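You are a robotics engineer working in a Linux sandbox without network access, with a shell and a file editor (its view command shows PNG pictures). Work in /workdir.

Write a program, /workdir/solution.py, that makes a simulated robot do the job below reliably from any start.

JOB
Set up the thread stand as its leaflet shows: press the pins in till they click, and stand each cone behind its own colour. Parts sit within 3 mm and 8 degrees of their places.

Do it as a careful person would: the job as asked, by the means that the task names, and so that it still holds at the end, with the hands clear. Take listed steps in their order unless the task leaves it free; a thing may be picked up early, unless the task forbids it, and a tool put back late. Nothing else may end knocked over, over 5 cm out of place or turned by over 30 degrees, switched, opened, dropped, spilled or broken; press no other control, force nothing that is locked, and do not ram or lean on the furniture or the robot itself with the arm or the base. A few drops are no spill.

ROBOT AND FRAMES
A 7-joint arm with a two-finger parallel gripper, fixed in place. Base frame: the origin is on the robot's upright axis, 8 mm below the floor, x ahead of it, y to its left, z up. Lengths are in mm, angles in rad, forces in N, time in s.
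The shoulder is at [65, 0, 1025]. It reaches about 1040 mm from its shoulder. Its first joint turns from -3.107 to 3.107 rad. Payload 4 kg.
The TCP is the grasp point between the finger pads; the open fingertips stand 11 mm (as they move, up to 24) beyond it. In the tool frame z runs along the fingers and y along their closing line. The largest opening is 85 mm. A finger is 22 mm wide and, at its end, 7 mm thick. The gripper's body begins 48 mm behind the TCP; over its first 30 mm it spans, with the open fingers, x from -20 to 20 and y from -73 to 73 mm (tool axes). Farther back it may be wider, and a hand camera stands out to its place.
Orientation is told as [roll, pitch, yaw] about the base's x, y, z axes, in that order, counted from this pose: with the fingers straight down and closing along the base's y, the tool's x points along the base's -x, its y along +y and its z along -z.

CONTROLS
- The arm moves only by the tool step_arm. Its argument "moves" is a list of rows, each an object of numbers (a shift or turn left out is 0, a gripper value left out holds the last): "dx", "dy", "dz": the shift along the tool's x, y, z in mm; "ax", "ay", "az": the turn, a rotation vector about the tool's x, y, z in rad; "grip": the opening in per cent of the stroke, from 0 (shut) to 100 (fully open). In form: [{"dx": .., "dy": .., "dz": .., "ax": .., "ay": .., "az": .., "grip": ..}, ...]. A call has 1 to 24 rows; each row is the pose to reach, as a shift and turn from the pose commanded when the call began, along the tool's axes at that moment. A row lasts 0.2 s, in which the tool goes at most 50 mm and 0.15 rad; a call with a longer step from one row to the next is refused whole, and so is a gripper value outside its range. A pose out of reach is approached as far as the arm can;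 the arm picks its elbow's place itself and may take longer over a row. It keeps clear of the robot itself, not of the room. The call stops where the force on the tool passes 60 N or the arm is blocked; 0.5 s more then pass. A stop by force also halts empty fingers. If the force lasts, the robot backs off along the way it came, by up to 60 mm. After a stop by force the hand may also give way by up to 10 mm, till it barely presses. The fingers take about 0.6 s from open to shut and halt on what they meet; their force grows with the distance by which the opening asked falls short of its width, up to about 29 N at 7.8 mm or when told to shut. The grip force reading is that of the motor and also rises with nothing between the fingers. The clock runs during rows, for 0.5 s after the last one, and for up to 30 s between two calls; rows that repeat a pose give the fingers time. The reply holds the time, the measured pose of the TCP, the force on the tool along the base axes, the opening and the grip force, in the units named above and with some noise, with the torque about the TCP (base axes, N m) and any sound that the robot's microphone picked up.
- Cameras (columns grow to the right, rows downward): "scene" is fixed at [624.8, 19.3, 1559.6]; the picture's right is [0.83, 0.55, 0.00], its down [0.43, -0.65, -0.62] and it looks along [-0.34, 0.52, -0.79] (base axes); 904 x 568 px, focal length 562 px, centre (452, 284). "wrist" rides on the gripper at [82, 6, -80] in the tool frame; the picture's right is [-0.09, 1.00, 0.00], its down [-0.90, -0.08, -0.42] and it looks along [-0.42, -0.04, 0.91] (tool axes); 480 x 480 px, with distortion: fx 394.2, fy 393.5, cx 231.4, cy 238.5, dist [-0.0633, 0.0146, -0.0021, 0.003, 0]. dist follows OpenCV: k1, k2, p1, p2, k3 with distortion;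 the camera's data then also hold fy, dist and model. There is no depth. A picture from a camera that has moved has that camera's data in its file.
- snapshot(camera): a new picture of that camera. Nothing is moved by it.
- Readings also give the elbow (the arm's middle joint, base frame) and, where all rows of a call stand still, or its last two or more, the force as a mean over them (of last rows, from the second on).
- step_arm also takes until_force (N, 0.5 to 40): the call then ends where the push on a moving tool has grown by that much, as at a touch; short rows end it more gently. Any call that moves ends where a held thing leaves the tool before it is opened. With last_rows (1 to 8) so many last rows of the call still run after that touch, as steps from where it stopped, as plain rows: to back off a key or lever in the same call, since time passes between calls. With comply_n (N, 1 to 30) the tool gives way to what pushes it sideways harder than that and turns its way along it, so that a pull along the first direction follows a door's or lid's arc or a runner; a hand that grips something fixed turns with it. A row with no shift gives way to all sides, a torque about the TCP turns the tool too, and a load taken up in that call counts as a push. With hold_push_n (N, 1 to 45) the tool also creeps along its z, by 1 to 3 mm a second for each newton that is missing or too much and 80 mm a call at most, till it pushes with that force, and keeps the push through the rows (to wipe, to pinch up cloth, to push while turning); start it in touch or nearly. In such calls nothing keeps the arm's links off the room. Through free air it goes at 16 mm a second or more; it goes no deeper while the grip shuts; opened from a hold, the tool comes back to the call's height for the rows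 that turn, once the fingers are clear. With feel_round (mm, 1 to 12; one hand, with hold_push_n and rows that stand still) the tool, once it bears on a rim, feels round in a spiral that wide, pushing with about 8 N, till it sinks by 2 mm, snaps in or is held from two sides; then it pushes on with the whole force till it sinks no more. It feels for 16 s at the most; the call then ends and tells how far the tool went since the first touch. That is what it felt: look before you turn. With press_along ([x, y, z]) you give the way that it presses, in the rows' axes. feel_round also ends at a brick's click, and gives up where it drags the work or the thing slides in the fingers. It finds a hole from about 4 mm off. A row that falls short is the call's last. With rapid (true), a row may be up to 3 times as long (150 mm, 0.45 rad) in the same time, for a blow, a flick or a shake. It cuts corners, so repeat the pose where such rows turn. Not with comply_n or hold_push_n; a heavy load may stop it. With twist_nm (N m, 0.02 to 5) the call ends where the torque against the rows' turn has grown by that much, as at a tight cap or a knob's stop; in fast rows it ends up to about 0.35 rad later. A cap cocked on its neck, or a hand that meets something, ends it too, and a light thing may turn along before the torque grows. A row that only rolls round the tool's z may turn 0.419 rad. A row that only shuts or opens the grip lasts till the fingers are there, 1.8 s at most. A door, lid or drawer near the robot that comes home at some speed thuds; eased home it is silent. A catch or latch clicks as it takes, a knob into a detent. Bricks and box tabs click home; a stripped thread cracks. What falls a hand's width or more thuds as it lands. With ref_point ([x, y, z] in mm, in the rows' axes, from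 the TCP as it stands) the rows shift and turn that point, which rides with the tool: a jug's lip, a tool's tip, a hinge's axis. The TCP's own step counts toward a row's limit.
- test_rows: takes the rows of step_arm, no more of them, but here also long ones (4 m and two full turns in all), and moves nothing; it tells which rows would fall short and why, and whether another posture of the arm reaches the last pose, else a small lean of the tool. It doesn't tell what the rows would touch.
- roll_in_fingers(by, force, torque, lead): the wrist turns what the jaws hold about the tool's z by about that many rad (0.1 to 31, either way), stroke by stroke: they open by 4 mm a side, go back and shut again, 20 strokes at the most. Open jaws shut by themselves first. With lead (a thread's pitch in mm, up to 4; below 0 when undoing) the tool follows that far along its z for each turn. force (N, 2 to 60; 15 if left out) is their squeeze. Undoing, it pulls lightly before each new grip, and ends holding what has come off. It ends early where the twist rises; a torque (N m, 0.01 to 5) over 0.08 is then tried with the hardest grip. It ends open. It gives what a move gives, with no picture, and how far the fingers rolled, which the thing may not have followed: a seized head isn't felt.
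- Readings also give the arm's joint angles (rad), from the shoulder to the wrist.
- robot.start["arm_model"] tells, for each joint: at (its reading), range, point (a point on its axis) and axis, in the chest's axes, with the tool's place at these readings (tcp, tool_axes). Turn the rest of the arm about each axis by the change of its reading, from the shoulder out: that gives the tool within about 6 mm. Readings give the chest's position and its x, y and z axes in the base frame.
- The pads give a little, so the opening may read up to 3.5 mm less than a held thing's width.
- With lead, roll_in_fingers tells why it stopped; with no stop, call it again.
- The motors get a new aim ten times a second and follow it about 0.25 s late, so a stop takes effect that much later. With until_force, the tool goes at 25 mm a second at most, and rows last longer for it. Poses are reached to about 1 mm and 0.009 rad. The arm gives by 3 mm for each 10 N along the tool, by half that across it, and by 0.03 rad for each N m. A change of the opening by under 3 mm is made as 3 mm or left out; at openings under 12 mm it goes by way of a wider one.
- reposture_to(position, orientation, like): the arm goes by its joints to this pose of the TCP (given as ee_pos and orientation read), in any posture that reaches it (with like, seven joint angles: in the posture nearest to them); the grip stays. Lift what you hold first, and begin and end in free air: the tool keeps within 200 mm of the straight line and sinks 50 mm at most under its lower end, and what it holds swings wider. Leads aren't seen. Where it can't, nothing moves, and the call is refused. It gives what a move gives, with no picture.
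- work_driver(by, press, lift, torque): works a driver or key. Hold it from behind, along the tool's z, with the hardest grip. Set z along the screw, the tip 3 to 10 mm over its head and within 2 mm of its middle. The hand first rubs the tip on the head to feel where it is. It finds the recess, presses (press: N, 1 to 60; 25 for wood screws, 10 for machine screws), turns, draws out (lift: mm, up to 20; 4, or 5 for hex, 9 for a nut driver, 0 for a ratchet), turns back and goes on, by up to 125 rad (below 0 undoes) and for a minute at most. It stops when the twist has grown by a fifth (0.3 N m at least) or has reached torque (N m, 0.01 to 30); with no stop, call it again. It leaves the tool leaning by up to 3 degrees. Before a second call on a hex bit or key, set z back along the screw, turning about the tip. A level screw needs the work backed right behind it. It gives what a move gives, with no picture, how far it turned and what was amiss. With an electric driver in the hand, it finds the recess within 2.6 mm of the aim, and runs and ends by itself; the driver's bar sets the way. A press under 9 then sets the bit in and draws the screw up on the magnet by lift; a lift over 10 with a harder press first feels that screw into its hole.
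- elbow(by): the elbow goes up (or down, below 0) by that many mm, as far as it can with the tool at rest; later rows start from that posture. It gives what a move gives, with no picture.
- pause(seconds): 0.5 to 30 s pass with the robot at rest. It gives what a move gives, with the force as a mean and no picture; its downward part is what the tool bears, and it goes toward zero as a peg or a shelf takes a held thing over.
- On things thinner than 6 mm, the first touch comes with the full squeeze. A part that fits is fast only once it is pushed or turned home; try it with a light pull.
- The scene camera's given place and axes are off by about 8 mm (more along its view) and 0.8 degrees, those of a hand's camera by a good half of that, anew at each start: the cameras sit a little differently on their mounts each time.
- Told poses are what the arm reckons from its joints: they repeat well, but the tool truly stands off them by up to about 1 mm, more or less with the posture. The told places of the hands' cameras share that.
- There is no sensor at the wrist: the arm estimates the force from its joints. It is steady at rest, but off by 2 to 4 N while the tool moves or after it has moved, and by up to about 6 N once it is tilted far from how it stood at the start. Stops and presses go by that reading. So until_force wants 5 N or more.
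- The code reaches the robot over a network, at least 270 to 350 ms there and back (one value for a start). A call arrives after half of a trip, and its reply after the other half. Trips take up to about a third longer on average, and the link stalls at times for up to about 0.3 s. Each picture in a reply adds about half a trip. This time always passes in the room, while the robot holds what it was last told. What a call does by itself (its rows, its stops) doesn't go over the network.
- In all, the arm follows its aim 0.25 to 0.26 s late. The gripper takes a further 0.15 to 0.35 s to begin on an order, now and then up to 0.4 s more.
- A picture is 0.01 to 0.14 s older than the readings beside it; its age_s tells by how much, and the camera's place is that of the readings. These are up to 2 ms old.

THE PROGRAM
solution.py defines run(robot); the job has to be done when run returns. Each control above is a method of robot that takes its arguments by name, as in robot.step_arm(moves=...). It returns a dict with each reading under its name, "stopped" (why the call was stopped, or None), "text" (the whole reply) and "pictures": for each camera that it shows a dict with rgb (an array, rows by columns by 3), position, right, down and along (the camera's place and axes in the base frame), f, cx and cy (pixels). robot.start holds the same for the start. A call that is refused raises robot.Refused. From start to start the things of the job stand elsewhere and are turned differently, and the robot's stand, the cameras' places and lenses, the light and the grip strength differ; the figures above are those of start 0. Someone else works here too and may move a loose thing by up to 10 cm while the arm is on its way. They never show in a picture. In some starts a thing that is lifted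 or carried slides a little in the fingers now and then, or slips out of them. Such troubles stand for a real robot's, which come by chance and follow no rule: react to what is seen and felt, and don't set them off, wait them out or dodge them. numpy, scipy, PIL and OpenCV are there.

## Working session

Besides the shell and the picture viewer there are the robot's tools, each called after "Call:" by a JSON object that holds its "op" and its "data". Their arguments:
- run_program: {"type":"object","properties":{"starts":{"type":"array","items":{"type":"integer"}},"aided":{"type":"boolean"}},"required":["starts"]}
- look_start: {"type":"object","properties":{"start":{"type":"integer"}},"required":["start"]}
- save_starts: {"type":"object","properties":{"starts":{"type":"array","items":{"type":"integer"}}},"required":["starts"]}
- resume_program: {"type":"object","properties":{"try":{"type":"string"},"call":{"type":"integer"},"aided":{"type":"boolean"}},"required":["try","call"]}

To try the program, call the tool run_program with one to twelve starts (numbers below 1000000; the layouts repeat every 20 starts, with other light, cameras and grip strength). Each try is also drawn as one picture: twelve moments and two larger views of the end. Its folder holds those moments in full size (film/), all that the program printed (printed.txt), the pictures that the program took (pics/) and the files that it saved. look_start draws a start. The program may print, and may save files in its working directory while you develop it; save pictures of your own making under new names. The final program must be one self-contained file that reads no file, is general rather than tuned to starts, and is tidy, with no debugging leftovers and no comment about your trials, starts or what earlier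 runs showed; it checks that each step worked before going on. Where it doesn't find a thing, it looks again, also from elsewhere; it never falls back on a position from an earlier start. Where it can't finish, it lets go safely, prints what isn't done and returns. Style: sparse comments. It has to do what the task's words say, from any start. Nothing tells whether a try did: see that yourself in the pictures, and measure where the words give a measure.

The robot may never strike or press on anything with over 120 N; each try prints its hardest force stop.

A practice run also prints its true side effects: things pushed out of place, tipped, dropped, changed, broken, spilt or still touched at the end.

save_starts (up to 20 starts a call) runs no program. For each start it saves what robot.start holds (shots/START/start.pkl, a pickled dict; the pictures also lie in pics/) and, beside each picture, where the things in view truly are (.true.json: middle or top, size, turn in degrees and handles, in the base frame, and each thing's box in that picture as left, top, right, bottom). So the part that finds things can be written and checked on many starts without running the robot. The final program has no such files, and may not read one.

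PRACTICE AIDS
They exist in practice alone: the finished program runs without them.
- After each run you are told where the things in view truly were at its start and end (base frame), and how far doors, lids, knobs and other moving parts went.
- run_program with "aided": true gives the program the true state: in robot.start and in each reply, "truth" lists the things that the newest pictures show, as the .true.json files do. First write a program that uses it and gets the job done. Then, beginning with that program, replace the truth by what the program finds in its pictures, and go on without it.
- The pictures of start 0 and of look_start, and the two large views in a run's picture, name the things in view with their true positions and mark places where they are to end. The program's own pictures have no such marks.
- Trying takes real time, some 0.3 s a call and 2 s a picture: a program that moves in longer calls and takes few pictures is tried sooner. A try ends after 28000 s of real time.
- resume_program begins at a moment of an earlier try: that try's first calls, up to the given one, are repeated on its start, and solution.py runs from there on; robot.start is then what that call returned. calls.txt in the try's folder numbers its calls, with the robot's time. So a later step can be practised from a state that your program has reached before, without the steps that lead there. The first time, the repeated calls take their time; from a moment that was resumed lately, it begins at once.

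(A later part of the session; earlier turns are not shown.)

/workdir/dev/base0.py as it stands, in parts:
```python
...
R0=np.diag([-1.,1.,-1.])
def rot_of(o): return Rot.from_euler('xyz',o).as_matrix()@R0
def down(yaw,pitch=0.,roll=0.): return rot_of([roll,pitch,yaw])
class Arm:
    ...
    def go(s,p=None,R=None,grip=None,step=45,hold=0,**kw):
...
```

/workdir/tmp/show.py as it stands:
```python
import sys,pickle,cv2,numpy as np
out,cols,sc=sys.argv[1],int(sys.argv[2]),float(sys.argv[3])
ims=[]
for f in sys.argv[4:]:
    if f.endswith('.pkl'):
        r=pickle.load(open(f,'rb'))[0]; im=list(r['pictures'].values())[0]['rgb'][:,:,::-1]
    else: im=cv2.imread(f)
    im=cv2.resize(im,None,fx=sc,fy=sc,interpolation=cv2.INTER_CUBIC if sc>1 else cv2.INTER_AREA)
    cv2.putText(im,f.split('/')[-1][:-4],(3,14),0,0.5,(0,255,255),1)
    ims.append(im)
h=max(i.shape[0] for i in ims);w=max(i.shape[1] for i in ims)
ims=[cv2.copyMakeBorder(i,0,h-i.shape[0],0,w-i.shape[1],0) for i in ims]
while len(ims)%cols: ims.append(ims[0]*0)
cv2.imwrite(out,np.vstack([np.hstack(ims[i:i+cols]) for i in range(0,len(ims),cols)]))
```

View /workdir/tmp/a.png

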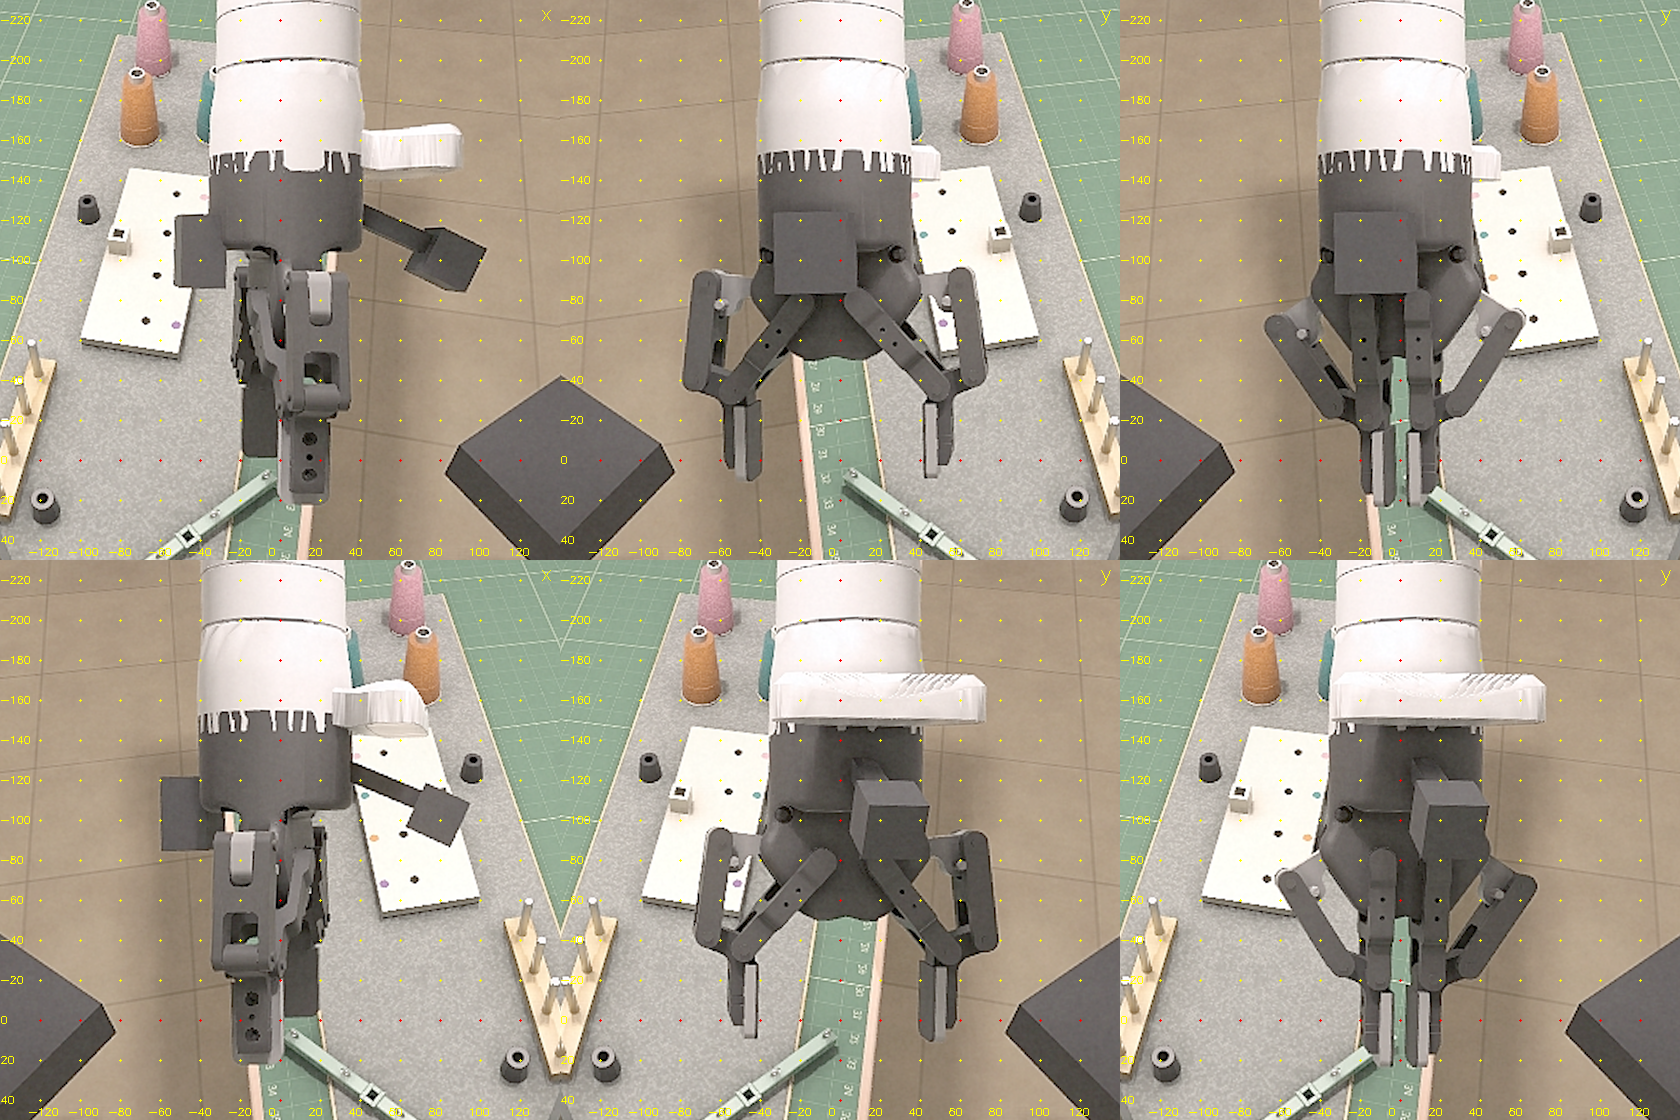

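View /workdir/tmp/b.png

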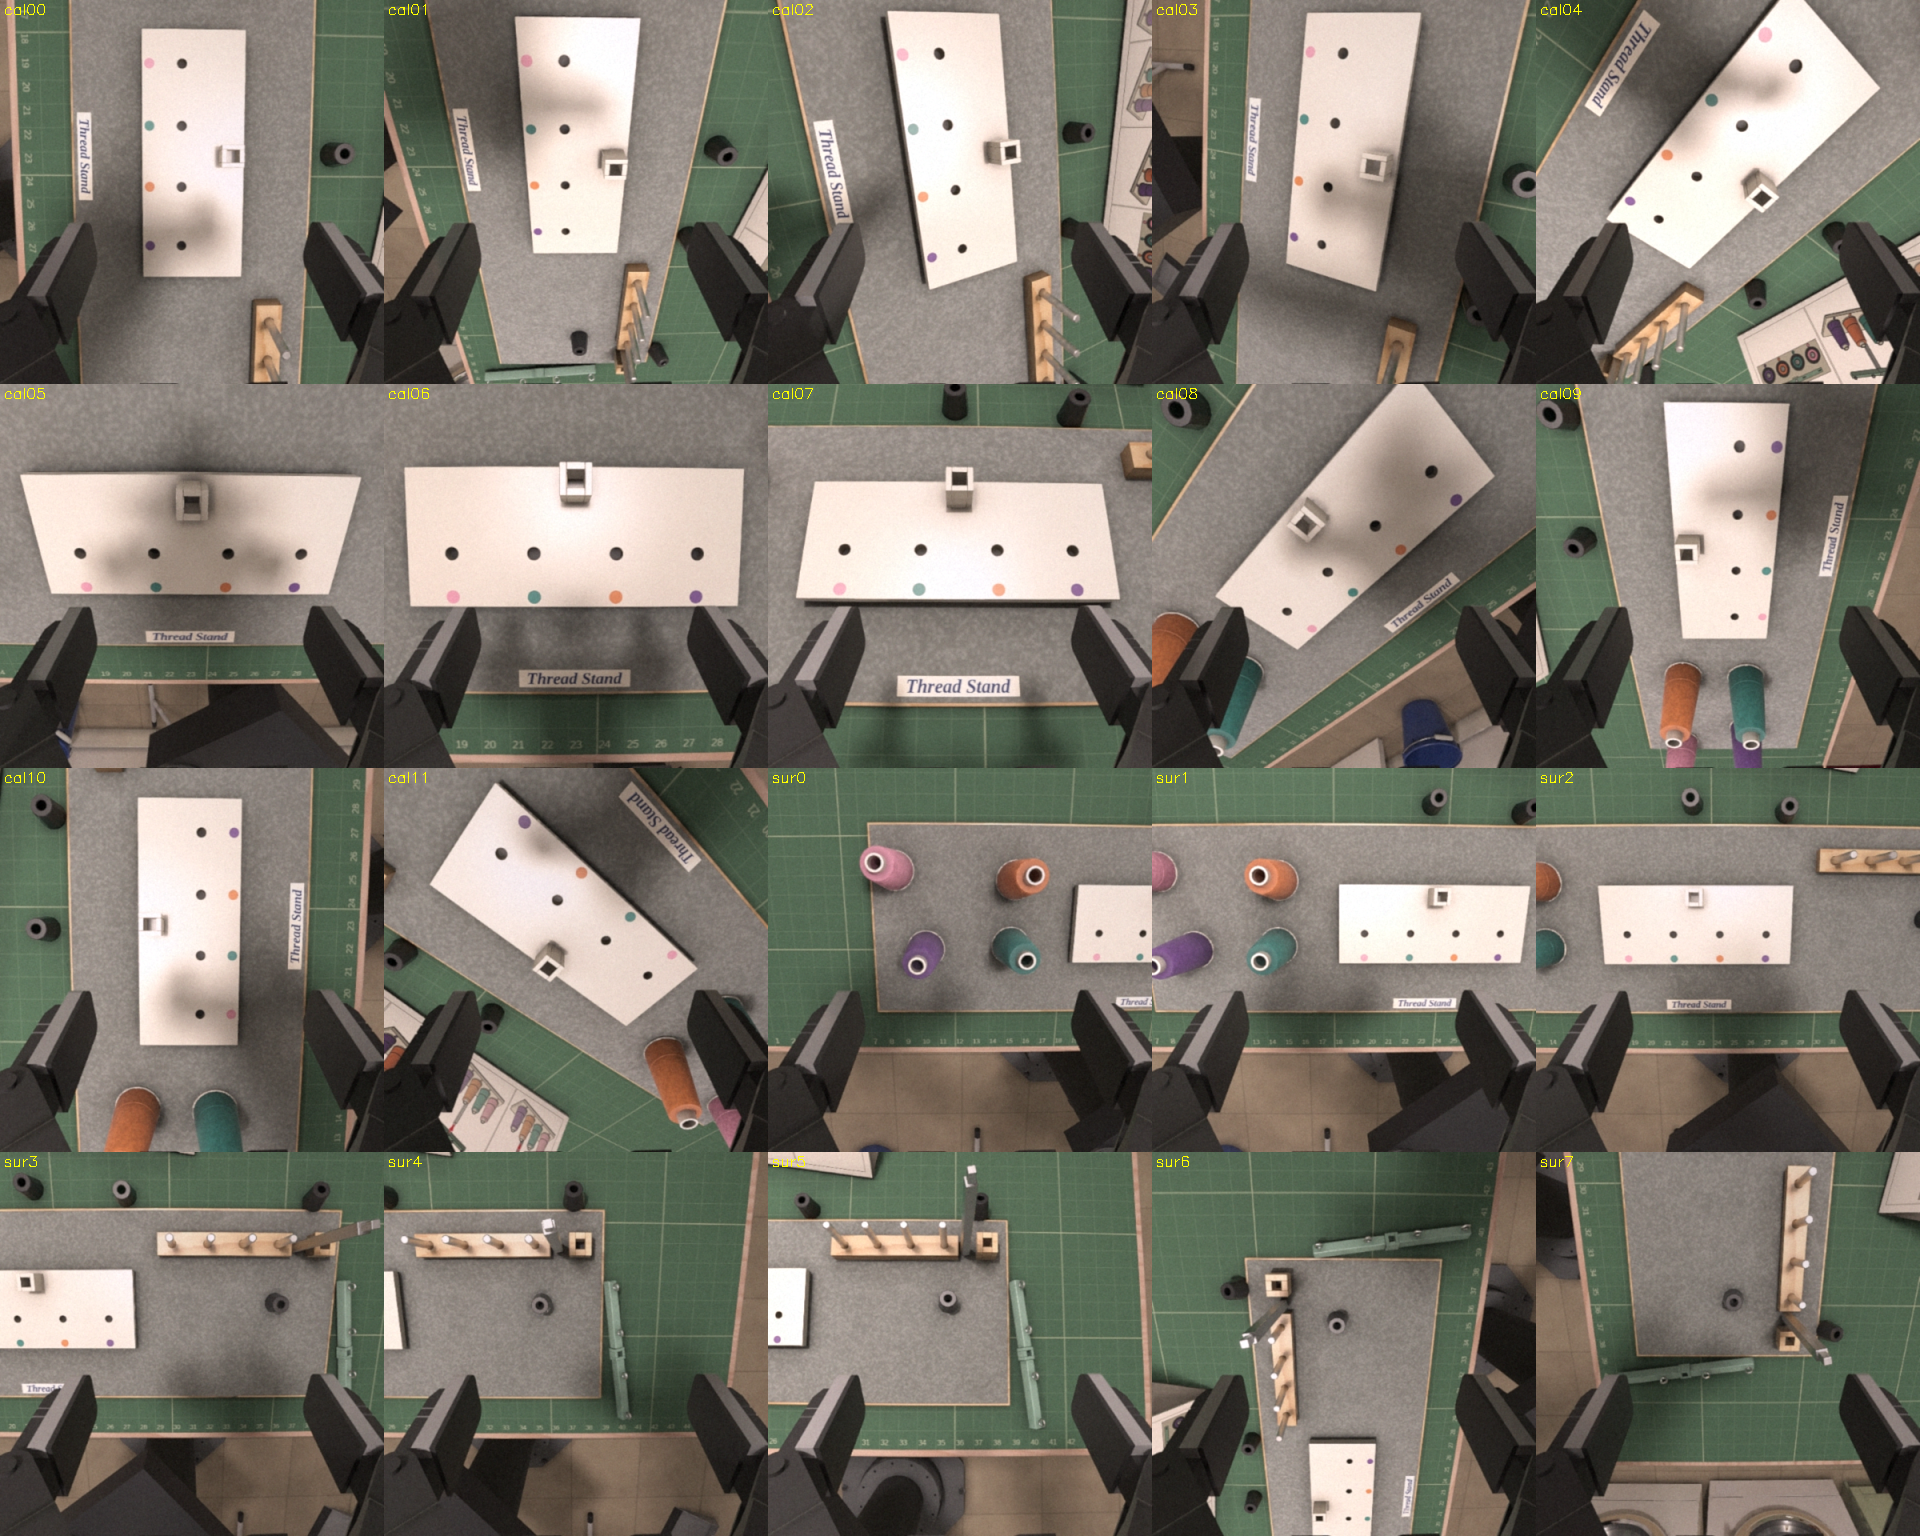

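```bash
cd /workdir
cat > dev/cal1.py <<'E'
import sys;sys.path.insert(0,'dev')
from base0 import *
from scipy.optimize import least_squares
from scipy import ndimage as ndi
import itertools,glob
Z=np.array([0,0,1.])
class View:
    def __init__(s,pic,fix=np.zeros(6)):
        s.img=pic['rgb'].astype('f4'); s.pic=pic
        s.K=np.array([[pic['f'],0,pic['cx']],[0,pic.get('fy',pic['f']),pic['cy']],[0,0,1]]); s.dist=np.array(pic.get('dist',np.zeros(5)),float)
        U,_,V=np.linalg.svd(np.array([pic['right'],pic['down'],pic['along']]).T); s.R0=U@V; s.C0=np.array(pic['position'],float); s.correct(fix)
    def correct(s,fix):
        s.R=s.R0@Rot.from_rotvec(fix[:3]).as_matrix(); s.C=s.C0+s.R0@fix[3:6]
    def project(s,P):
        Q=(P-s.C)@s.R; x=Q[...,0]/Q[...,2]; y=Q[...,1]/Q[...,2]; k1,k2,p1,p2,k3=s.dist; r=x*x+y*y; g=1+r*(k1+r*(k2+r*k3))
        return np.stack([s.K[0,0]*(x*g+2*p1*x*y+p2*(r+2*x*x))+s.K[0,2],s.K[1,1]*(y*g+p1*(r+2*y*y)+2*p2*x*y)+s.K[1,2]],-1)
    def ray(s,uv):
        q=cv2.undistortPoints(np.array(uv,float).reshape(-1,1,2),s.K,s.dist)[:,0]
        return np.c_[q,np.ones(len(q))]@s.R.T
    def on(s,uv,z):
        r=s.ray(uv); return s.C+r*((z-s.C[2])/r[:,2:])
    def at(s,uv,img=None):
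        img=s.img if img is None else img
        if img.ndim==2: return ndi.map_coordinates(img,[uv[...,1],uv[...,0]],order=1,mode='nearest')
        return np.stack([s.at(uv,img[...,k]) for k in range(3)],-1)
def find_holes(V,z):
    g=cv2.GaussianBlur(V.img.max(2),(0,0),0.8); bg=cv2.morphologyEx(g,cv2.MORPH_CLOSE,cv2.getStructuringElement(2,(29,29)))
    n,lab,st,ce=cv2.connectedComponentsWithStats(((g<0.6*bg)&(bg>90)).astype('u1'))
    ok=[i for i in range(1,n) if 12<st[i,4]<600 and st[i,4]>0.5*st[i,2]*st[i,3]]
    P=V.on(ce[ok],z); best=None
    for a,b in itertools.combinations(P,2):
        if 170<np.linalg.norm(a-b)<220:
            e=sum(np.linalg.norm(P-(a+(b-a)*t),axis=1).min() for t in(1/3,2/3))
            if e<5 and(best is None or e<best[0]): best=(e,a,b)
    if best is None: return None
    e,a,b=best
    H=a+(b-a)*np.linspace(0,1,4)[:,None]; v=np.cross(Z,b-a)/3*0.52
    f=lambda Q:np.ptp(V.at(V.project(Q)),axis=1).sum()
    if f(H+v)>f(H-v): H=H[::-1]; v=-v
    return np.r_[H,H-v]
def spot(V,c,r=5.2):
    th=np.arange(32)*np.pi/16; d=np.c_[np.cos(th),np.sin(th),0*th]
    for it in range(3):
        t=np.linspace(0.3,1.55,41)*r
        pr=V.at(V.project(c+d[:,None]*t[None,:,None])).sum(-1)
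        g=ndi.gaussian_filter1d(pr,2.5,axis=1,order=1,mode='nearest')
        w=np.maximum(g-0.5*g.max(1,keepdims=True),0)+1e-9
        rr=(w*t).sum(1)/w.sum(1)
        x=least_squares(lambda x:d[:,:2]@x[:2]+x[2]-rr,[0,0,r],loss='cauchy',f_scale=0.2)
        c=c+[x.x[0],x.x[1],0]
    return V.project(c),x.x[2],np.median(abs(x.fun))
def load(run,pat):
    out=[]
    for f in sorted(glob.glob(f'runs/{run}/{pat}.pkl')):
        r,l=pickle.load(open(f,'rb')); V=View(r['pictures']['wrist']); V.read=l; V.truth=r.get('truth'); out.append(V)
    return out
def bundle(Vs):
    def res(x):
        o=[]
        for V in Vs:
            V.correct(x[:6]); o.append(((V.project(x[6:].reshape(8,3))-V.uv)*V.w[:,None]).ravel())
        return np.concatenate(o)
    x=least_squares(res,np.r_[np.zeros(6),Vs[0].P.ravel()],loss='soft_l1',f_scale=0.5,x_scale=np.r_[[.003]*3,[1]*27])
    return x.x,res(x.x).reshape(len(Vs),8,2)
if __name__=='__main__':
  np.set_printoptions(precision=2,suppress=True,linewidth=170)
  for s in (0,35,3,8,10,41):
    Vs=[]
    for V in load(f'005_start{s}','cal*'):
        P=find_holes(V,765)
        if P is None: print('miss');continue
        o=[spot(V,p) for p in P]; V.P=P; V.uv=np.array([a[0] for a in o]); V.w=np.array([a[2]<0.2 for a in o])*1.; V.rad=np.array([a[1] for a in o]); Vs.append(V)
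    x,r=bundle(Vs); P=x[6:].reshape(8,3)
    print(s,'fix',np.degrees(x[:3]),x[3:6],'rms',np.sqrt((r**2).mean((1,2))),sum(V.w.sum() for V in Vs))
    zt=[t for t in Vs[0].truth if t['name']=='cone pin' or 'base' in t['name']][0]['foot_top_z'][0]
    print('   z',P[:,2]-zt,'sp',np.linalg.norm(np.diff(P[:4],axis=0),axis=1),'dot',np.linalg.norm(P[:4]-P[4:],axis=1).mean(),'mid',P[:4].mean(0),'rad',np.mean([[spot(V,p)[1] for p in P] for V in Vs],0))
    for sub in ([0,2,5,7,9],[1,3,4,6,8,10]):
        y,r=bundle([Vs[i] for i in sub]); print('     sub',np.degrees(y[:3]),y[3:6],y[6:].reshape(8,3)[:4].mean(0))
E
python3 dev/cal1.py
```

```text
0 fix [ 0.52  0.3  -0.05] [-2.85 -0.84 -1.  ] rms [0.23 0.24 0.1  0.1  0.36 0.34 0.43 0.4  0.29 0.23 0.13 0.1 ] 96.0
   z [15.07 15.18 15.25 15.37 15.52 15.58 15.62 15.74] sp [61.14 61.15 61.13] dot 32.47544912492012 mid [274.8  552.56 771.22] rad [4.89 4.91 4.91 4.9  4.96 4.92 4.94 4.93]
     sub [ 0.54  0.5  -0.13] [-3.87 -0.78 -1.58] [274.7  552.62 770.94]
     sub [ 0.55  0.26 -0.4 ] [-2.49 -0.61 -0.72] [274.88 552.56 771.6 ]
35 fix [-0.59  0.25 -0.28] [-0.62  1.77 -0.9 ] rms [0.1  0.08 0.15 0.06 0.18 0.15 0.17 0.06 0.15 0.19 0.09 0.19] 96.0
   z [16.93 16.74 16.65 16.49 17.23 17.1  16.9  16.8 ] sp [60.96 61.06 61.08] dot 32.38061058556734 mid [222.19 485.82 770.7 ] rad [4.81 4.84 4.84 4.8  4.96 4.88 4.91 4.87]
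     sub [-0.58  0.2   0.01] [-0.56  1.79 -1.48] [222.15 485.96 770.78]
     sub [-0.59  0.31 -0.39] [-0.89  1.76 -0.96] [222.16 485.74 770.49]
3 fix [ 0.12 -0.32 -0.46] [-0.41 -2.43  3.57] rms [0.12 0.08 0.12 0.09 0.08 0.18 0.08 0.04 0.07 0.12 0.25 0.06] 96.0
   z [17.18 17.16 17.18 17.27 17.51 17.46 17.52 17.53] sp [64.82 64.86 64.87] dot 34.405905580224996 mid [509.96 260.74 773.2 ] rad [5.2  5.23 5.22 5.22 5.3  5.25 5.27 5.25]
     sub [ 0.14 -0.34 -0.57] [-0.34 -2.34  3.58] [509.87 260.72 773.25]
     sub [ 0.12 -0.28 -0.51] [-0.52 -2.45  3.73] [510.03 260.74 773.18]
8 fix [ 0.23 -0.09  0.5 ] [-5.17 -3.37  5.32] rms [0.17 0.23 0.25 0.16 0.13 0.38 0.16 0.13 0.17 0.11 0.16 0.09] 96.0
   z [17.34 17.62 17.79 18.04 17.86 18.07 18.28 18.5 ] sp [65.84 65.81 65.75] dot 34.919998430271185 mid [365.65 477.35 758.7 ] rad [5.29 5.32 5.33 5.28 5.39 5.35 5.35 5.32]
     sub [ 0.3  -0.04  0.02] [-5.15 -3.04  6.27] [365.6  477.19 758.75]
     sub [ 0.18 -0.09  0.48] [-5.18 -3.51  4.74] [365.72 477.4  759.02]
10 fix [ 0.04  0.31 -0.35] [ 1.72  2.15 -1.32] rms [0.18 0.2  0.14 0.06 0.16 0.11 0.21 0.07 0.17 0.1  0.13 0.09] 96.0
   z [16.31 16.25 16.21 16.2  16.67 16.58 16.57 16.52] sp [62.52 62.52 62.51] dot 33.166996454126235 mid [367.7  541.77 759.24] rad [4.97 5.   5.01 4.97 5.11 5.05 5.06 5.03]
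     sub [-0.02  0.37 -0.24] [ 1.39  1.81 -0.88] [367.69 541.79 759.33]
     sub [ 0.06  0.26 -0.39] [ 1.94  2.29 -1.58] [367.7  541.78 759.27]
41 fix [-0.01 -0.36 -0.18] [ 1.06  0.8  -5.67] rms [0.08 0.14 0.13 0.37 0.19 0.36 0.18 0.17 0.43 0.13 0.11 0.38] 96.0
   z [17.26 17.19 17.14 17.04 17.74 17.61 17.55 17.46] sp [63.35 63.32 63.34] dot 33.594845269897874 mid [315.67 429.54 770.16] rad [5.14 5.16 5.17 5.15 5.17 5.16 5.18 5.16]
     sub [ 0.01 -0.55  0.44] [ 1.74  0.83 -4.89] [315.53 429.71 770.15]
     sub [-0.02 -0.15 -1.17] [ 0.38  0.86 -7.01] [315.8  429.37 770.41]
```

```bash
cd /workdir
cat > dev/cal2.py <<'E'
from cal1 import *
np.set_printoptions(precision=2,suppress=True,linewidth=170)
def screws(m,read):
    q=np.array(read['joint angles'])-m['at']; R=np.eye(3); t=np.zeros(3); out=[]
    for i in range(7):
        a=R@m['axis'][i]; p=R@m['point'][i]+t; out.append((a,p+read['chest position']))
        Q=Rot.from_rotvec(a*q[i]).as_matrix(); R=Q@R; t=Q@(t-p)+p
    return out,R@m['tcp']+t+read['chest position']
for s in (0,35,3,8,10,41):
    m=pickle.load(open(f'runs/005_start{s}/start.pkl','rb'))['arm_model']
    Vs=[]
    for V in load(f'005_start{s}','cal*')+load(f'005_start{s}','sur[12]'):
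        P=find_holes(V,765)
        if P is None: continue
        o=[spot(V,p) for p in P]; V.P=P; V.uv=np.array([a[0] for a in o]); V.w=np.array([a[2]<0.2 for a in o])*1.; V.sc,tcp=screws(m,V.read); Vs.append(V)
        V.A=np.array([a for a,p in V.sc]); V.B=np.array([np.cross(a,V.C0-p) for a,p in V.sc])
        Rt=rot_of(V.read['orientation']); V.mount=Rt.T@(V.C0-V.read['ee_pos'])
    print(s,'fk err',tcp-V.read['ee_pos'],'mount sd',np.std([V.mount for V in Vs],0))
    M=np.array([[u,v,h] for v,h in((-13,0),(-48,0.4)) for u in(-99,-33,33,99)])
    def fit(Vs,sd):
        def res(x):
            o=[]; P=x[6:9]+x[10]*M@Rot.from_euler('z',x[9]).as_matrix().T; d=x[11:]
            for V in Vs:
                V.correct(x[:6]); V.R=Rot.from_rotvec(d@V.A).as_matrix()@V.R; V.C=V.C+d@V.B
                o.append(((V.project(P)-V.uv)*V.w[:,None]).ravel())
            return np.concatenate(o+[0.1*d/sd])
        P=Vs[0].P
        x=least_squares(res,np.r_[np.zeros(6),P[:4].mean(0),np.arctan2(*(P[3]-P[0])[1::-1]),1,np.zeros(7)],x_scale='jac')
        return x
    for sd in (1e-7,0.002):
      for sub in (range(len(Vs)),[0,2,5,7,9],[1,3,4,6,8,10]):
        x=fit([Vs[i] for i in sub],sd); print('   ',sd,'rms %.3f'%np.sqrt((x.fun**2).mean()),np.degrees(x.x[:3]),x.x[3:6],x.x[6:9],'%.4f'%x.x[10],x.x[11:]*1000)
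E
cd /workdir; python3 dev/cal2.py
```

```text
0 fk err [-0.89 -0.03  0.29] mount sd [0.32 0.25 0.2 ]
    1e-07 rms 0.263 [0.5  0.32 0.06] [-2.99 -0.99 -0.49] [283.26 561.12 771.19] 0.9250 [-0. -0. -0. -0.  0.  0.  0.]
    1e-07 rms 0.217 [0.53 0.41 0.12] [-3.57 -0.88 -1.03] [283.18 561.19 770.96] 0.9279 [-0. -0. -0. -0. -0.  0. -0.]
    1e-07 rms 0.230 [ 0.57  0.25 -0.3 ] [-2.48 -0.57 -0.57] [283.26 561.1  771.58] 0.9239 [ 0. -0. -0. -0.  0.  0.  0.]
    0.002 rms 0.152 [0.48 0.26 0.01] [-2.61 -0.96 -0.91] [283.24 561.33 772.39] 0.9260 [ 0.05 -1.91 -0.37  0.05  0.04  0.57 -0.56]
    0.002 rms 0.058 [0.43 0.28 0.16] [-2.67 -1.24 -1.12] [283.12 561.64 773.56] 0.9262 [-0.13 -3.89 -1.17  0.73  0.05  0.21 -0.03]
    0.002 rms 0.103 [ 0.44  0.14 -0.05] [-1.93 -1.12 -1.84] [283.07 561.33 772.18] 0.9307 [ 0.2  -2.14 -0.94  0.07  0.26  1.    0.52]
35 fk err [-0.28 -0.03  0.45] mount sd [0.16 0.17 0.28]
    1e-07 rms 0.153 [-0.59  0.29 -0.01] [-0.94  1.84 -1.26] [229.73 495.19 770.66] 0.9263 [ 0. -0.  0.  0.  0.  0.  0.]
    1e-07 rms 0.076 [-0.59  0.21  0.  ] [-0.57  1.79 -1.82] [229.77 495.31 770.74] 0.9284 [ 0.  0.  0.  0.  0. -0.  0.]
    1e-07 rms 0.107 [-0.59  0.28 -0.26] [-0.82  1.72 -0.55] [229.69 495.11 770.46] 0.9238 [-0. -0.  0. -0. -0. -0. -0.]
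    0.002 rms 0.138 [-0.58  0.25  0.03] [-0.74  1.93 -1.27] [230.37 494.72 770.67] 0.9259 [-0.12  0.01  1.15  0.12  0.09  0.28  0.21]
    0.002 rms 0.048 [-0.57  0.17 -0.12] [-0.26  1.94 -1.25] [230.35 494.63 770.68] 0.9256 [-0.05  0.24  1.26  0.28  0.16  0.29  0.02]
    0.002 rms 0.090 [-0.5   0.25 -0.34] [-0.68  2.26 -0.51] [230.37 494.86 770.42] 0.9222 [-0.28  1.5   0.94 -1.1   0.23  0.52 -0.34]
3 fk err [-0.39 -0.13 -0.21] mount sd [0.33 0.18 0.23]
    1e-07 rms 0.121 [ 0.09 -0.34 -0.26] [-0.41 -2.6   3.73] [522.74 261.29 773.16] 0.9822 [ 0. -0. -0. -0. -0. -0.  0.]
    1e-07 rms 0.100 [ 0.13 -0.36 -0.55] [-0.26 -2.36  3.58] [522.63 261.3  773.2 ] 0.9824 [ 0. -0. -0. -0.  0. -0.  0.]
    1e-07 rms 0.104 [ 0.12 -0.28 -0.51] [-0.51 -2.43  3.78] [522.79 261.3  773.17] 0.9821 [ 0. -0. -0. -0. -0.  0.  0.]
    0.002 rms 0.106 [ 0.08 -0.3  -0.31] [-0.55 -2.55  3.54] [522.24 262.65 773.01] 0.9827 [ 1.49  0.89 -1.03 -1.   -0.22  0.24 -0.47]
    0.002 rms 0.069 [-0.03 -0.36 -0.36] [-0.42 -3.1   2.19] [522.41 262.64 772.85] 0.9886 [ 0.25  0.62 -2.04 -0.95 -0.01 -0.02 -0.1 ]
    0.002 rms 0.073 [ 0.09 -0.25 -0.5 ] [-0.7  -2.51  3.15] [522.16 262.58 773.11] 0.9844 [ 0.61  0.38 -1.79 -0.62 -0.28  0.29  0.21]
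8 fk err [ 0.1  -0.95 -0.94] mount sd [0.33 0.32 0.16]
    1e-07 rms 0.209 [ 0.29 -0.2   0.57] [-4.66 -3.24  6.43] [375.64 485.54 758.73] 0.9927 [-0. -0.  0. -0. -0. -0. -0.]
    1e-07 rms 0.213 [ 0.3 -0.1  0.3] [-4.99 -3.18  7.25] [375.52 485.41 758.76] 0.9890 [-0. -0.  0. -0.  0. -0.  0.]
    1e-07 rms 0.122 [ 0.19 -0.1   0.49] [-5.12 -3.48  4.65] [375.71 485.66 759.06] 0.9987 [-0. -0. -0. -0.  0. -0. -0.]
    0.002 rms 0.172 [ 0.29 -0.11  0.42] [-5.   -3.34  6.25] [376.99 485.51 759.07] 0.9940 [-2.32 -0.75 -0.04 -0.53 -0.42 -0.38 -2.25]
    0.002 rms 0.160 [ 0.23 -0.22  0.38] [-4.36 -3.93  7.37] [376.94 485.6  759.42] 0.9905 [-1.54 -2.73  0.16  1.14 -0.27 -1.59 -0.03]
    0.002 rms 0.086 [ 0.21 -0.2   0.44] [-4.61 -3.51  4.8 ] [375.76 486.52 759.79] 0.9987 [ 0.79 -1.57  0.11 -0.22  0.13 -0.45  0.26]
10 fk err [ 0.32 -0.15 -0.48] mount sd [0.37 0.18 0.27]
    1e-07 rms 0.137 [ 0.    0.34 -0.36] [ 1.6   1.99 -1.43] [377.18 549.65 759.24] 0.9476 [ 0.  0. -0.  0.  0.  0. -0.]
    1e-07 rms 0.098 [-0.01  0.38 -0.34] [ 1.39  1.83 -0.96] [377.14 549.63 759.33] 0.9457 [ 0. -0.  0. -0.  0.  0. -0.]
    1e-07 rms 0.147 [ 0.05  0.28 -0.46] [ 1.89  2.25 -1.47] [377.18 549.66 759.26] 0.9476 [-0.  0. -0.  0.  0.  0. -0.]
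    0.002 rms 0.130 [-0.05  0.33 -0.36] [ 1.62  1.75 -1.37] [376.76 549.79 759.17] 0.9477 [ 0.39 -0.22 -0.43  0.33  0.16 -0.07 -0.36]
    0.002 rms 0.073 [-0.07  0.4  -0.51] [1.67 1.32 0.62] [378.1  549.24 760.62] 0.9389 [ 0.23 -2.05  2.14  0.3  -0.34  1.    0.09]
    0.002 rms 0.079 [-0.04  0.38 -0.51] [ 1.65  1.71 -1.63] [376.74 549.71 758.65] 0.9497 [ 0.23 -0.07 -0.99  0.61  0.68  0.16 -0.09]
41 fk err [-0.63 -0.23 -0.11] mount sd [0.14 0.23 0.26]
    1e-07 rms 0.246 [ 0.08 -0.24 -0.27] [ 0.54  1.18 -5.15] [324.58 438.2  770.13] 0.9579 [-0.  0. -0.  0.  0.  0.  0.]
    1e-07 rms 0.147 [-0.   -0.49  0.38] [ 1.46  0.78 -5.18] [324.57 438.28 770.18] 0.9580 [-0.  0. -0.  0.  0.  0. -0.]
    1e-07 rms 0.217 [-0.   -0.21 -0.91] [ 0.55  0.83 -6.07] [324.62 438.25 770.37] 0.9606 [-0.  0.  0.  0.  0.  0.  0.]
    0.002 rms 0.147 [-0.02 -0.16 -0.17] [ 0.32  0.53 -5.06] [326.45 437.06 770.17] 0.9572 [-3.33 -0.24  0.82 -0.03  0.08  0.88  1.02]
    0.002 rms 0.090 [-0.05 -0.14 -0.14] [ 0.41  0.26 -5.31] [325.92 439.02 771.47] 0.9563 [-0.35 -0.69  1.35 -2.57 -1.    1.97  0.1 ]
    0.002 rms 0.084 [-0.03 -0.04 -0.64] [ 0.06  0.37 -5.23] [325.71 437.28 769.44] 0.9587 [-1.32  0.7   0.55  0.26  1.18  0.84  0.66]
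```

```bash
cd /workdir; sed -n '/^from scipy.optimize/,/^def load/p' dev/cal1.py | sed '$d' > dev/vis0.py; cat >> dev/vis0.py <<'E'
np.set_printoptions(precision=2,suppress=True,linewidth=170)
def brief(r): return f"t{r['time_s']} p{r['ee_pos']} o{r['orientation']} F{r['contact_force']} T{r['torque']} w{r['opening']} g{r['grasp_force']} stop:{r['stopped']} "+str({k:v for k,v in r.items() if k not in('stopped','text','time_s','ee_pos','orientation','contact_force','torque','opening','grasp_force','joint angles','elbow','chest position','chest axes','truth','pictures') and not k.startswith('joints allow')})
class Ex:
    def __init__(s,robot):
        s.A=A=Arm(robot); s.r=robot; T=s.T=robot.start['truth']; s.fix=np.zeros(6)
        w=robot.start['pictures']['wrist']
        s.cp=A.R.T@(w['position']-A.p); s.al=A.R.T@(w['along']-0.1*w['down'])
        b=[t for t in T if t['name']=='thread stand base'][0]
        c=np.array(b['centre']); c[2]=b['foot_top_z'][0]+17; a=np.radians(b['yaw'])
        A.go(c+Z*280,down(a)); Vs=[]
        for k,(dy,p,r,d) in enumerate(((0,0.3,.4,280),(0,0,-.3,280),(-1.57,0,0,240),(-1.57,.8,0,240),(-3.14,0,0,300))):
            V=s.look(f'cal{k:02d}',c,d,a+dy,p,r); P=find_holes(V,c[2]); V.uv=np.array([spot(V,p)[0] for p in P]); Vs.append(V)
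        M=np.array([[u,v,h] for v,h in((-13,0),(-48,0.4)) for u in(-99,-33,33,99)])
        def res(x):
            o=[]; P=x[6:9]+x[10]*M@Rot.from_euler('z',x[9]).as_matrix().T
            for V in Vs:
                V.correct(x[:6]); o.append((V.project(P)-V.uv).ravel())
            return np.concatenate(o)
        x=least_squares(res,np.r_[np.zeros(6),c,a,1],x_scale='jac'); print('rms',np.sqrt((x.fun**2).mean())); x=x.x
        s.fix=x[:6]; s.s=x[10]; s.a=x[9]; s.c=x[6:9]-Z*18*s.s; s.B=Rot.from_euler('z',x[9]).as_matrix()
        pickle.dump((s.fix,s.s,s.a,s.c),open('calib.pkl','wb'))
    def at(s,*p): return s.c+s.s*s.B@p
    def snap(s,name): return View(s.A.snap(name)['pictures']['wrist'],s.fix)
    def look(s,name,t,d,yaw,pitch=0,roll=0):
        R=down(yaw,pitch,roll); s.A.go(t-R@(s.cp+s.al*d),R,hold=4); return s.snap(name)
    def fine(s,p,R,n=2,**kw):
        A=s.A; r=A.go(p,R,hold=3,**kw)
        for i in range(n):
            e=p-r['ee_pos']; E=R@rot_of(r['orientation']).T
            print('   err',e,Rot.from_matrix(E).as_rotvec()*1000)
            r=A.go(A.p+e,E@A.R,hold=2)
        print('   err',p-r['ee_pos'],Rot.from_matrix(R@rot_of(r['orientation']).T).as_rotvec()*1000)
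        return r
E
cat > dev/ex3.py <<'E'
def run(robot):
    X=Ex(robot); A=X.A; R=down(X.a)
    r=A.go(X.at(189,90,200),R); print(A.p); print(brief(r))
    for i in range(4): print(brief(A.go()))
    for k in range(2):
        p=X.at(189+48*k,90,80)
        A.go(p+Z*100,R)
        X.look(f'pin{k}a',p,170,X.a-1.57); X.look(f'pin{k}b',p,170,X.a)
        X.fine(p+Z*35,R,grip=35); X.snap(f'pin{k}c')
        X.fine(p-Z*5,R); X.snap(f'pin{k}d')
        print(brief(A.go(grip=0))); X.snap(f'pin{k}e')
        print(brief(A.go(p+Z*50,step=15))); X.snap(f'pin{k}f')
        h=X.at(-99+66*k,-13,18)
        A.go(h+Z*140)
        X.fine(h+Z*(80*X.s-5+6),R); X.snap(f'pin{k}g')
        for i in range(14):
            r=A.go(A.p-Z*2,hold=1); print(A.p-h,brief(r))
            if r['contact_force'][2]>25: break
        X.snap(f'pin{k}h')
        print(brief(A.go(grip=35))); A.go(h+Z*130); X.snap(f'pin{k}i')
        A.go(grip=0)
        r=A.go(h+Z*70,until_force=8,step=5); print(r['text'])
        for i in range(8):
            r=A.go(A.p-Z*2,hold=1); print(A.p-h,brief(r))
            if r['contact_force'][2]>42: break
        A.go(h+Z*150,grip=100); print([t for t in A.snap(f'pin{k}j')['truth'] if 'cone pin' in t['name']])
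E
cat dev/base0.py dev/vis0.py dev/ex3.py > solution.py
```

```text
(no output)
```

Call:
{"op": "run_program", "data": {"starts": [1], "aided": true}}

```text
start 1: the program ran to its end; ended at 213 s after 122 calls; force stops 0; side effects: none; picture: runs/006_start1/film.png
truly, at the start (base frame, mm): cone holder middle [418.0, 557.0, 760.0], turned 44.0 degrees; pink thread cone middle [153.0, 740.0, 806.0], turned 163.0 degrees; cone holder middle [440.0, 485.0, 767.0], turned 132.0 degrees; teal thread cone middle [151.0, 551.0, 806.0], turned 37.0 degrees; cone holder middle [636.0, 328.0, 764.0], turned -2.0 degrees; orange thread cone middle [231.0, 650.0, 806.0], turned -70.0 degrees; cone holder middle [493.0, 101.0, 767.0], turned -104.0 degrees; purple thread cone middle [68.0, 670.0, 806.0], turned -99.0 degrees; square mast middle [650.0, 226.0, 842.0], turned -43.0 degrees; guide bar middle [589.0, 222.0, 766.0], turned -40.0 degrees; cone pin middle [513.0, 367.0, 791.0], turned -26.0 degrees; cone pin middle [545.0, 334.0, 791.0], turned 137.0 degrees; cone pin middle [577.0, 301.0, 791.0], turned -142.0 degrees; cone pin middle [609.0, 268.0, 791.0], turned 10.0 degrees; thread stand base middle [325.0, 438.0, 775.0], turned -46.0 degrees; thread stand project board middle [325.0, 438.0, 763.0], turned -46.0 degrees
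truly, at the end (base frame, mm): pink thread cone middle [213.0, 697.0, 806.0], turned 163.0 degrees; cone holder middle [497.0, 440.0, 767.0], turned 131.0 degrees; teal thread cone middle [210.0, 508.0, 806.0], turned 36.0 degrees; cone holder middle [659.0, 317.0, 760.0], turned 36.0 degrees; cone holder middle [546.0, 55.0, 767.0], turned -105.0 degrees; square mast middle [705.0, 178.0, 842.0], turned -46.0 degrees; guide bar middle [643.0, 175.0, 766.0], turned -41.0 degrees; cone pin middle [570.0, 321.0, 791.0], turned -28.0 degrees; cone pin middle [602.0, 287.0, 791.0], turned 136.0 degrees; cone pin middle [633.0, 254.0, 791.0], turned -144.0 degrees; cone pin middle [666.0, 220.0, 791.0], turned 9.0 degrees; thread stand project board middle [382.0, 393.0, 763.0], turned -46.0 degrees; thread stand base middle [382.0, 394.0, 775.0], turned -46.0 degrees
2] w0.0 g27.4 stop:None {}
[ 25.61 660.43  25.04] t186.9 p[107.6, 546.5, 819.2] o[-0.002, 0.004, -0.801] F[-0.3, -1.8, 1.4] T[0.44, 0.11, -0.42] w0.0 g26.9 stop:None {}
[ 25.61 660.43  23.04] t188.2 p[107.8, 546.7, 817.3] o[-0.002, 0.004, -0.801] F[-0.4, -1.3, -1.4] T[0.29, 0.04, -0.39] w0.0 g27.6 stop:None {}
t190.4 p[107.8, 546.8, 817.5] o[-0.002, 0.004, -0.801] F[-0.4, -1.5, -1.3] T[0.32, 0.04, -0.39] w30.1 g0.0 stop:None {'mean force': [-0.28, -1.33, -1.32]}
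time_s: 199.8
ee_pos: [496.2, 12.7, 874.6]
orientation: [-0.002, 0.004, -0.801]
contact_force: [-0.4, 0.8, -1.9]
torque: [-0.18, -0.13, -0.38]
opening: 0.0
grasp_force: 27.1
joint angles: [0.01, 0.504, -0.021, 1.796, 0.012, 0.846, 2.304]
elbow: [262.9, -2.9, 1393.0]
joints allow a turn about the tool's z of: [6.283, -1.745]
chest position: [0.0, -0.1, 1024.6]
chest axes: [[1.0, 0.0, 0.0], [0.0, 1.0, 0.0], [0.0, 0.0, 1.0]]
[ 0.  0. 68.] t201.0 p[496.4, 12.7, 872.6] o[-0.002, 0.004, -0.801] F[-0.7, 0.4, -1.9] T[-0.15, -0.09, -0.32] w0.0 g27.3 stop:None {}
[ 0.  0. 66.] t202.3 p[496.4, 12.9, 870.7] o[-0.002, 0.004, -0.801] F[2.3, 0.9, -2.7] T[-0.2, 0.36, -0.36] w0.0 g27.5 stop:None {}
[ 0.  0. 64.] t203.6 p[496.6, 12.7, 868.8] o[-0.002, 0.004, -0.801] F[1.5, -1.1, -0.8] T[0.06, 0.24, -0.33] w0.0 g27.4 stop:None {}
[ 0.  0. 62.] t204.9 p[496.4, 12.8, 866.8] o[-0.002, 0.004, -0.801] F[1.9, -0.7, -1.6] T[0.02, 0.32, -0.36] w0.0 g27.5 stop:None {}
[ 0.  0. 60.] t206.1 p[496.4, 12.9, 864.8] o[-0.002, 0.004, -0.801] F[1.3, 1.0, -1.2] T[-0.27, 0.3, -0.28] w0.0 g26.9 stop:None {}
[ 0.  0. 58.] t207.4 p[496.5, 12.8, 862.9] o[-0.002, 0.004, -0.801] F[1.0, 2.1, -3.5] T[-0.39, 0.18, -0.21] w0.0 g27.3 stop:None {}
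[ 0.  0. 56.] t208.7 p[496.4, 12.7, 860.5] o[-0.002, 0.004, -0.801] F[0.4, 0.8, -0.6] T[-0.12, 0.11, -0.3] w0.0 g27.3 stop:None {}
[ 0.  0. 54.] t210.0 p[496.4, 12.8, 858.7] o[-0.002, 0.004, -0.801] F[0.6, 1.3, -1.3] T[-0.26, 0.05, -0.27] w0.0 g27.0 stop:None {}
[{'name': 'cone pin', 'centre': [570.0, 321.0, 791.0], 'size': [10.0, 10.0, 77.0], 'yaw': -28.0, 'tilt': 0, 'foot_top_z': [753.0, 829.0]}, {'name': 'cone pin', 'centre': [602.0, 287.0, 791.0], 'size': [10.0, 10.0, 77.0], 'yaw': 136.0, 'tilt': 2, 'foot_top_z': [753.0, 830.0]}, {'name': 'cone pin', 'centre': [633.0, 254.0, 791.0], 'size': [10.0, 10.0, 77.0], 'yaw': -144.0, 'tilt': 0, 'foot_top_z': [753.0, 829.0]}, {'name': 'cone pin', 'centre': [666.0, 220.0, 791.0], 'size': [10.0, 10.0, 77.0], 'yaw': 9.0, 'tilt': 3, 'foot_top_z': [753.0, 830.0]}]
```

```bash
cd /workdir; R=runs/006_start1; head -22 $R/printed.txt | cut -c1-200; head -12 $R/calls.txt | tr '\n' ';'; python3 - <<'E'
import pickle,glob,os
for f in sorted(glob.glob('runs/006_start1/cal0*.pkl'))+sorted(glob.glob('runs/006_start1/pin0[a-c].pkl')):
    r,l=pickle.load(open(f,'rb'));print(f,l['time_s'],l['ee_pos'],[(t['centre'],t['yaw']) for t in r['truth'] if 'stand' in t['name']],[t['centre'] for t in r['truth'] if 'cone pin' in t['name']][:1])
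E
python3 tmp/show.py tmp/b.png 5 0.7 $R/cal0*.pkl
```

```text
rms 0.06345946796766563
[512.67 369.09 943.47]
t31.2 p[467.9, 395.8, 947.3] o[-0.025, 0.033, 0.122] F[0.7, 2.6, -0.9] T[-0.46, 0.24, -0.3] w85.2 g0.1 stop:None {'out of reach, approached as far as the arm can': 'row 17 (row 17: joint 6, 7 at its e
t32.3 p[468.1, 395.4, 947.5] o[-0.023, 0.035, 0.121] F[0.6, 2.4, -1.1] T[-0.42, 0.22, -0.3] w85.2 g0.1 stop:None {'mean force': [0.65, 2.48, -1.01]}
t33.3 p[468.1, 395.4, 947.4] o[-0.025, 0.035, 0.121] F[0.7, 2.4, -1.0] T[-0.43, 0.24, -0.3] w85.2 g0.0 stop:None {'mean force': [0.67, 2.47, -1.01]}
t34.4 p[468.1, 395.4, 947.4] o[-0.025, 0.035, 0.121] F[0.8, 2.3, -1.0] T[-0.41, 0.24, -0.3] w85.2 g0.1 stop:None {'mean force': [0.7, 2.45, -1.02]}
t35.5 p[468.1, 395.4, 947.4] o[-0.025, 0.035, 0.121] F[0.9, 2.6, -1.3] T[-0.44, 0.25, -0.3] w85.2 g0.1 stop:None {'mean force': [0.67, 2.45, -1.05]}
   err [ 78.47 -28.91 -25.62] [  -25.01   -39.16 -2471.67]
   err [104.97 -69.41  -8.62] [  -7.49  -12.87 -964.25]
   err [104.97 -69.51  -9.12] [  -9.47  -12.22 -964.23]
   err [104.97 -69.51 -49.02] [  -9.47  -12.22 -964.23]
   err [104.97 -69.51 -49.02] [  -9.47  -12.22 -964.23]
   err [104.97 -69.51 -49.02] [  -9.47  -12.22 -964.23]
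t55.8 p[407.6, 439.6, 873.3] o[0.005, 0.014, 0.166] F[2.5, -0.3, -1.5] T[0.02, 0.4, -0.33] w0.0 g23.8 stop:None {'mean force': [1.88, 0.05, -1.7]}
t61.2 p[580.3, 256.7, 1026.6] o[0.005, 0.016, 0.166] F[0.7, 0.6, -2.9] T[-0.06, 0.4, -0.29] w0.0 g24.9 stop:None {}
   err [-438.36  336.87 -130.06] [  -24.28   -40.37 -2893.75]
   err [-492.26  407.47 -108.76] [  -11.29   -29.01 -2424.99]
   err [-492.46  384.47 -104.36] [   -5.43   -21.15 -2334.14]
[-930.61  744.34 -163.56] t74.2 p[743.2, 112.6, 949.7] o[0.01, 0.014, 1.536] F[0.7, 2.2, -1.2] T[-0.37, 0.36, -0.35] w0.0 g24.4 stop:None {}
[-930.61  744.34 -165.56] t75.5 p[743.2, 112.6, 947.4] o[0.01, 0.014, 1.536] F[1.3, 0.7, -2.5] T[-0.19, 0.38, -0.24] w0.0 g24.5 stop:None {}
[-930.61  744.34 -167.56] t76.8 p[743.3, 112.7, 945.7] o[0.01, 0.014, 1.536] F[1.0, 1.3, -2.8] T[-0.31, 0.24, -0.25] w0.0 g24.3 stop:None {}
[-930.61  744.34 -169.56] t78.1 p[743.2, 112.4, 943.8] o[0.01, 0.014, 1.536] F[-1.0, 2.4, -0.8] T[-0.39, 0.0, -0.28] w0.0 g24.7 stop:None {}
1 1.9 s step_arm;2 5.1 s step_arm;3 5.5 s snapshot;4 9.0 s step_arm;5 9.3 s snapshot;6 13.7 s step_arm;7 14.0 s snapshot;8 20.5 s step_arm;9 20.9 s snapshot;10 25.4 s step_arm;11 25.8 s snapshot;12 31.2 s step_arm;runs/006_start1/cal00.pkl 5.1 [296.8, 347.2, 928.1] [([325.0, 438.0, 775.0], -46.0), ([325.0, 438.0, 763.0], -46.0)] [[513.0, 367.0, 791.0]]
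runs/006_start1/cal01.pkl 9.0 [353.4, 469.5, 949.5] [([325.0, 438.0, 775.0], -46.0), ([325.0, 438.0, 763.0], -46.0)] [[513.0, 367.0, 791.0]]
runs/006_start1/cal02.pkl 13.7 [310.4, 439.0, 915.6] [([325.0, 438.0, 775.0], -46.0), ([325.0, 438.0, 763.0], -46.0)] [[513.0, 367.0, 791.0]]
runs/006_start1/cal03.pkl 20.5 [240.4, 372.3, 867.7] [([325.0, 438.0, 775.0], -46.0), ([325.0, 438.0, 763.0], -46.0)] [[513.0, 367.0, 791.0]]
runs/006_start1/cal04.pkl 25.4 [347.7, 447.0, 970.6] [([325.0, 438.0, 775.0], -46.0), ([325.0, 438.0, 763.0], -46.0)] [[513.0, 367.0, 791.0]]
runs/006_start1/pin0a.pkl 37.7 [467.8, 393.7, 932.6] [([325.0, 438.0, 775.0], -46.0), ([325.0, 438.0, 763.0], -46.0)] [[513.0, 367.0, 791.0]]
runs/006_start1/pin0b.pkl 42.3 [440.6, 430.0, 931.8] [([325.0, 438.0, 775.0], -46.0), ([325.0, 438.0, 763.0], -46.0)] [[513.0, 367.0, 791.0]]
runs/006_start1/pin0c.pkl 49.8 [407.7, 438.6, 873.2] [([325.0, 438.0, 775.0], -46.0), ([325.0, 438.0, 763.0], -46.0)] [[513.0, 367.0, 791.0]]
```

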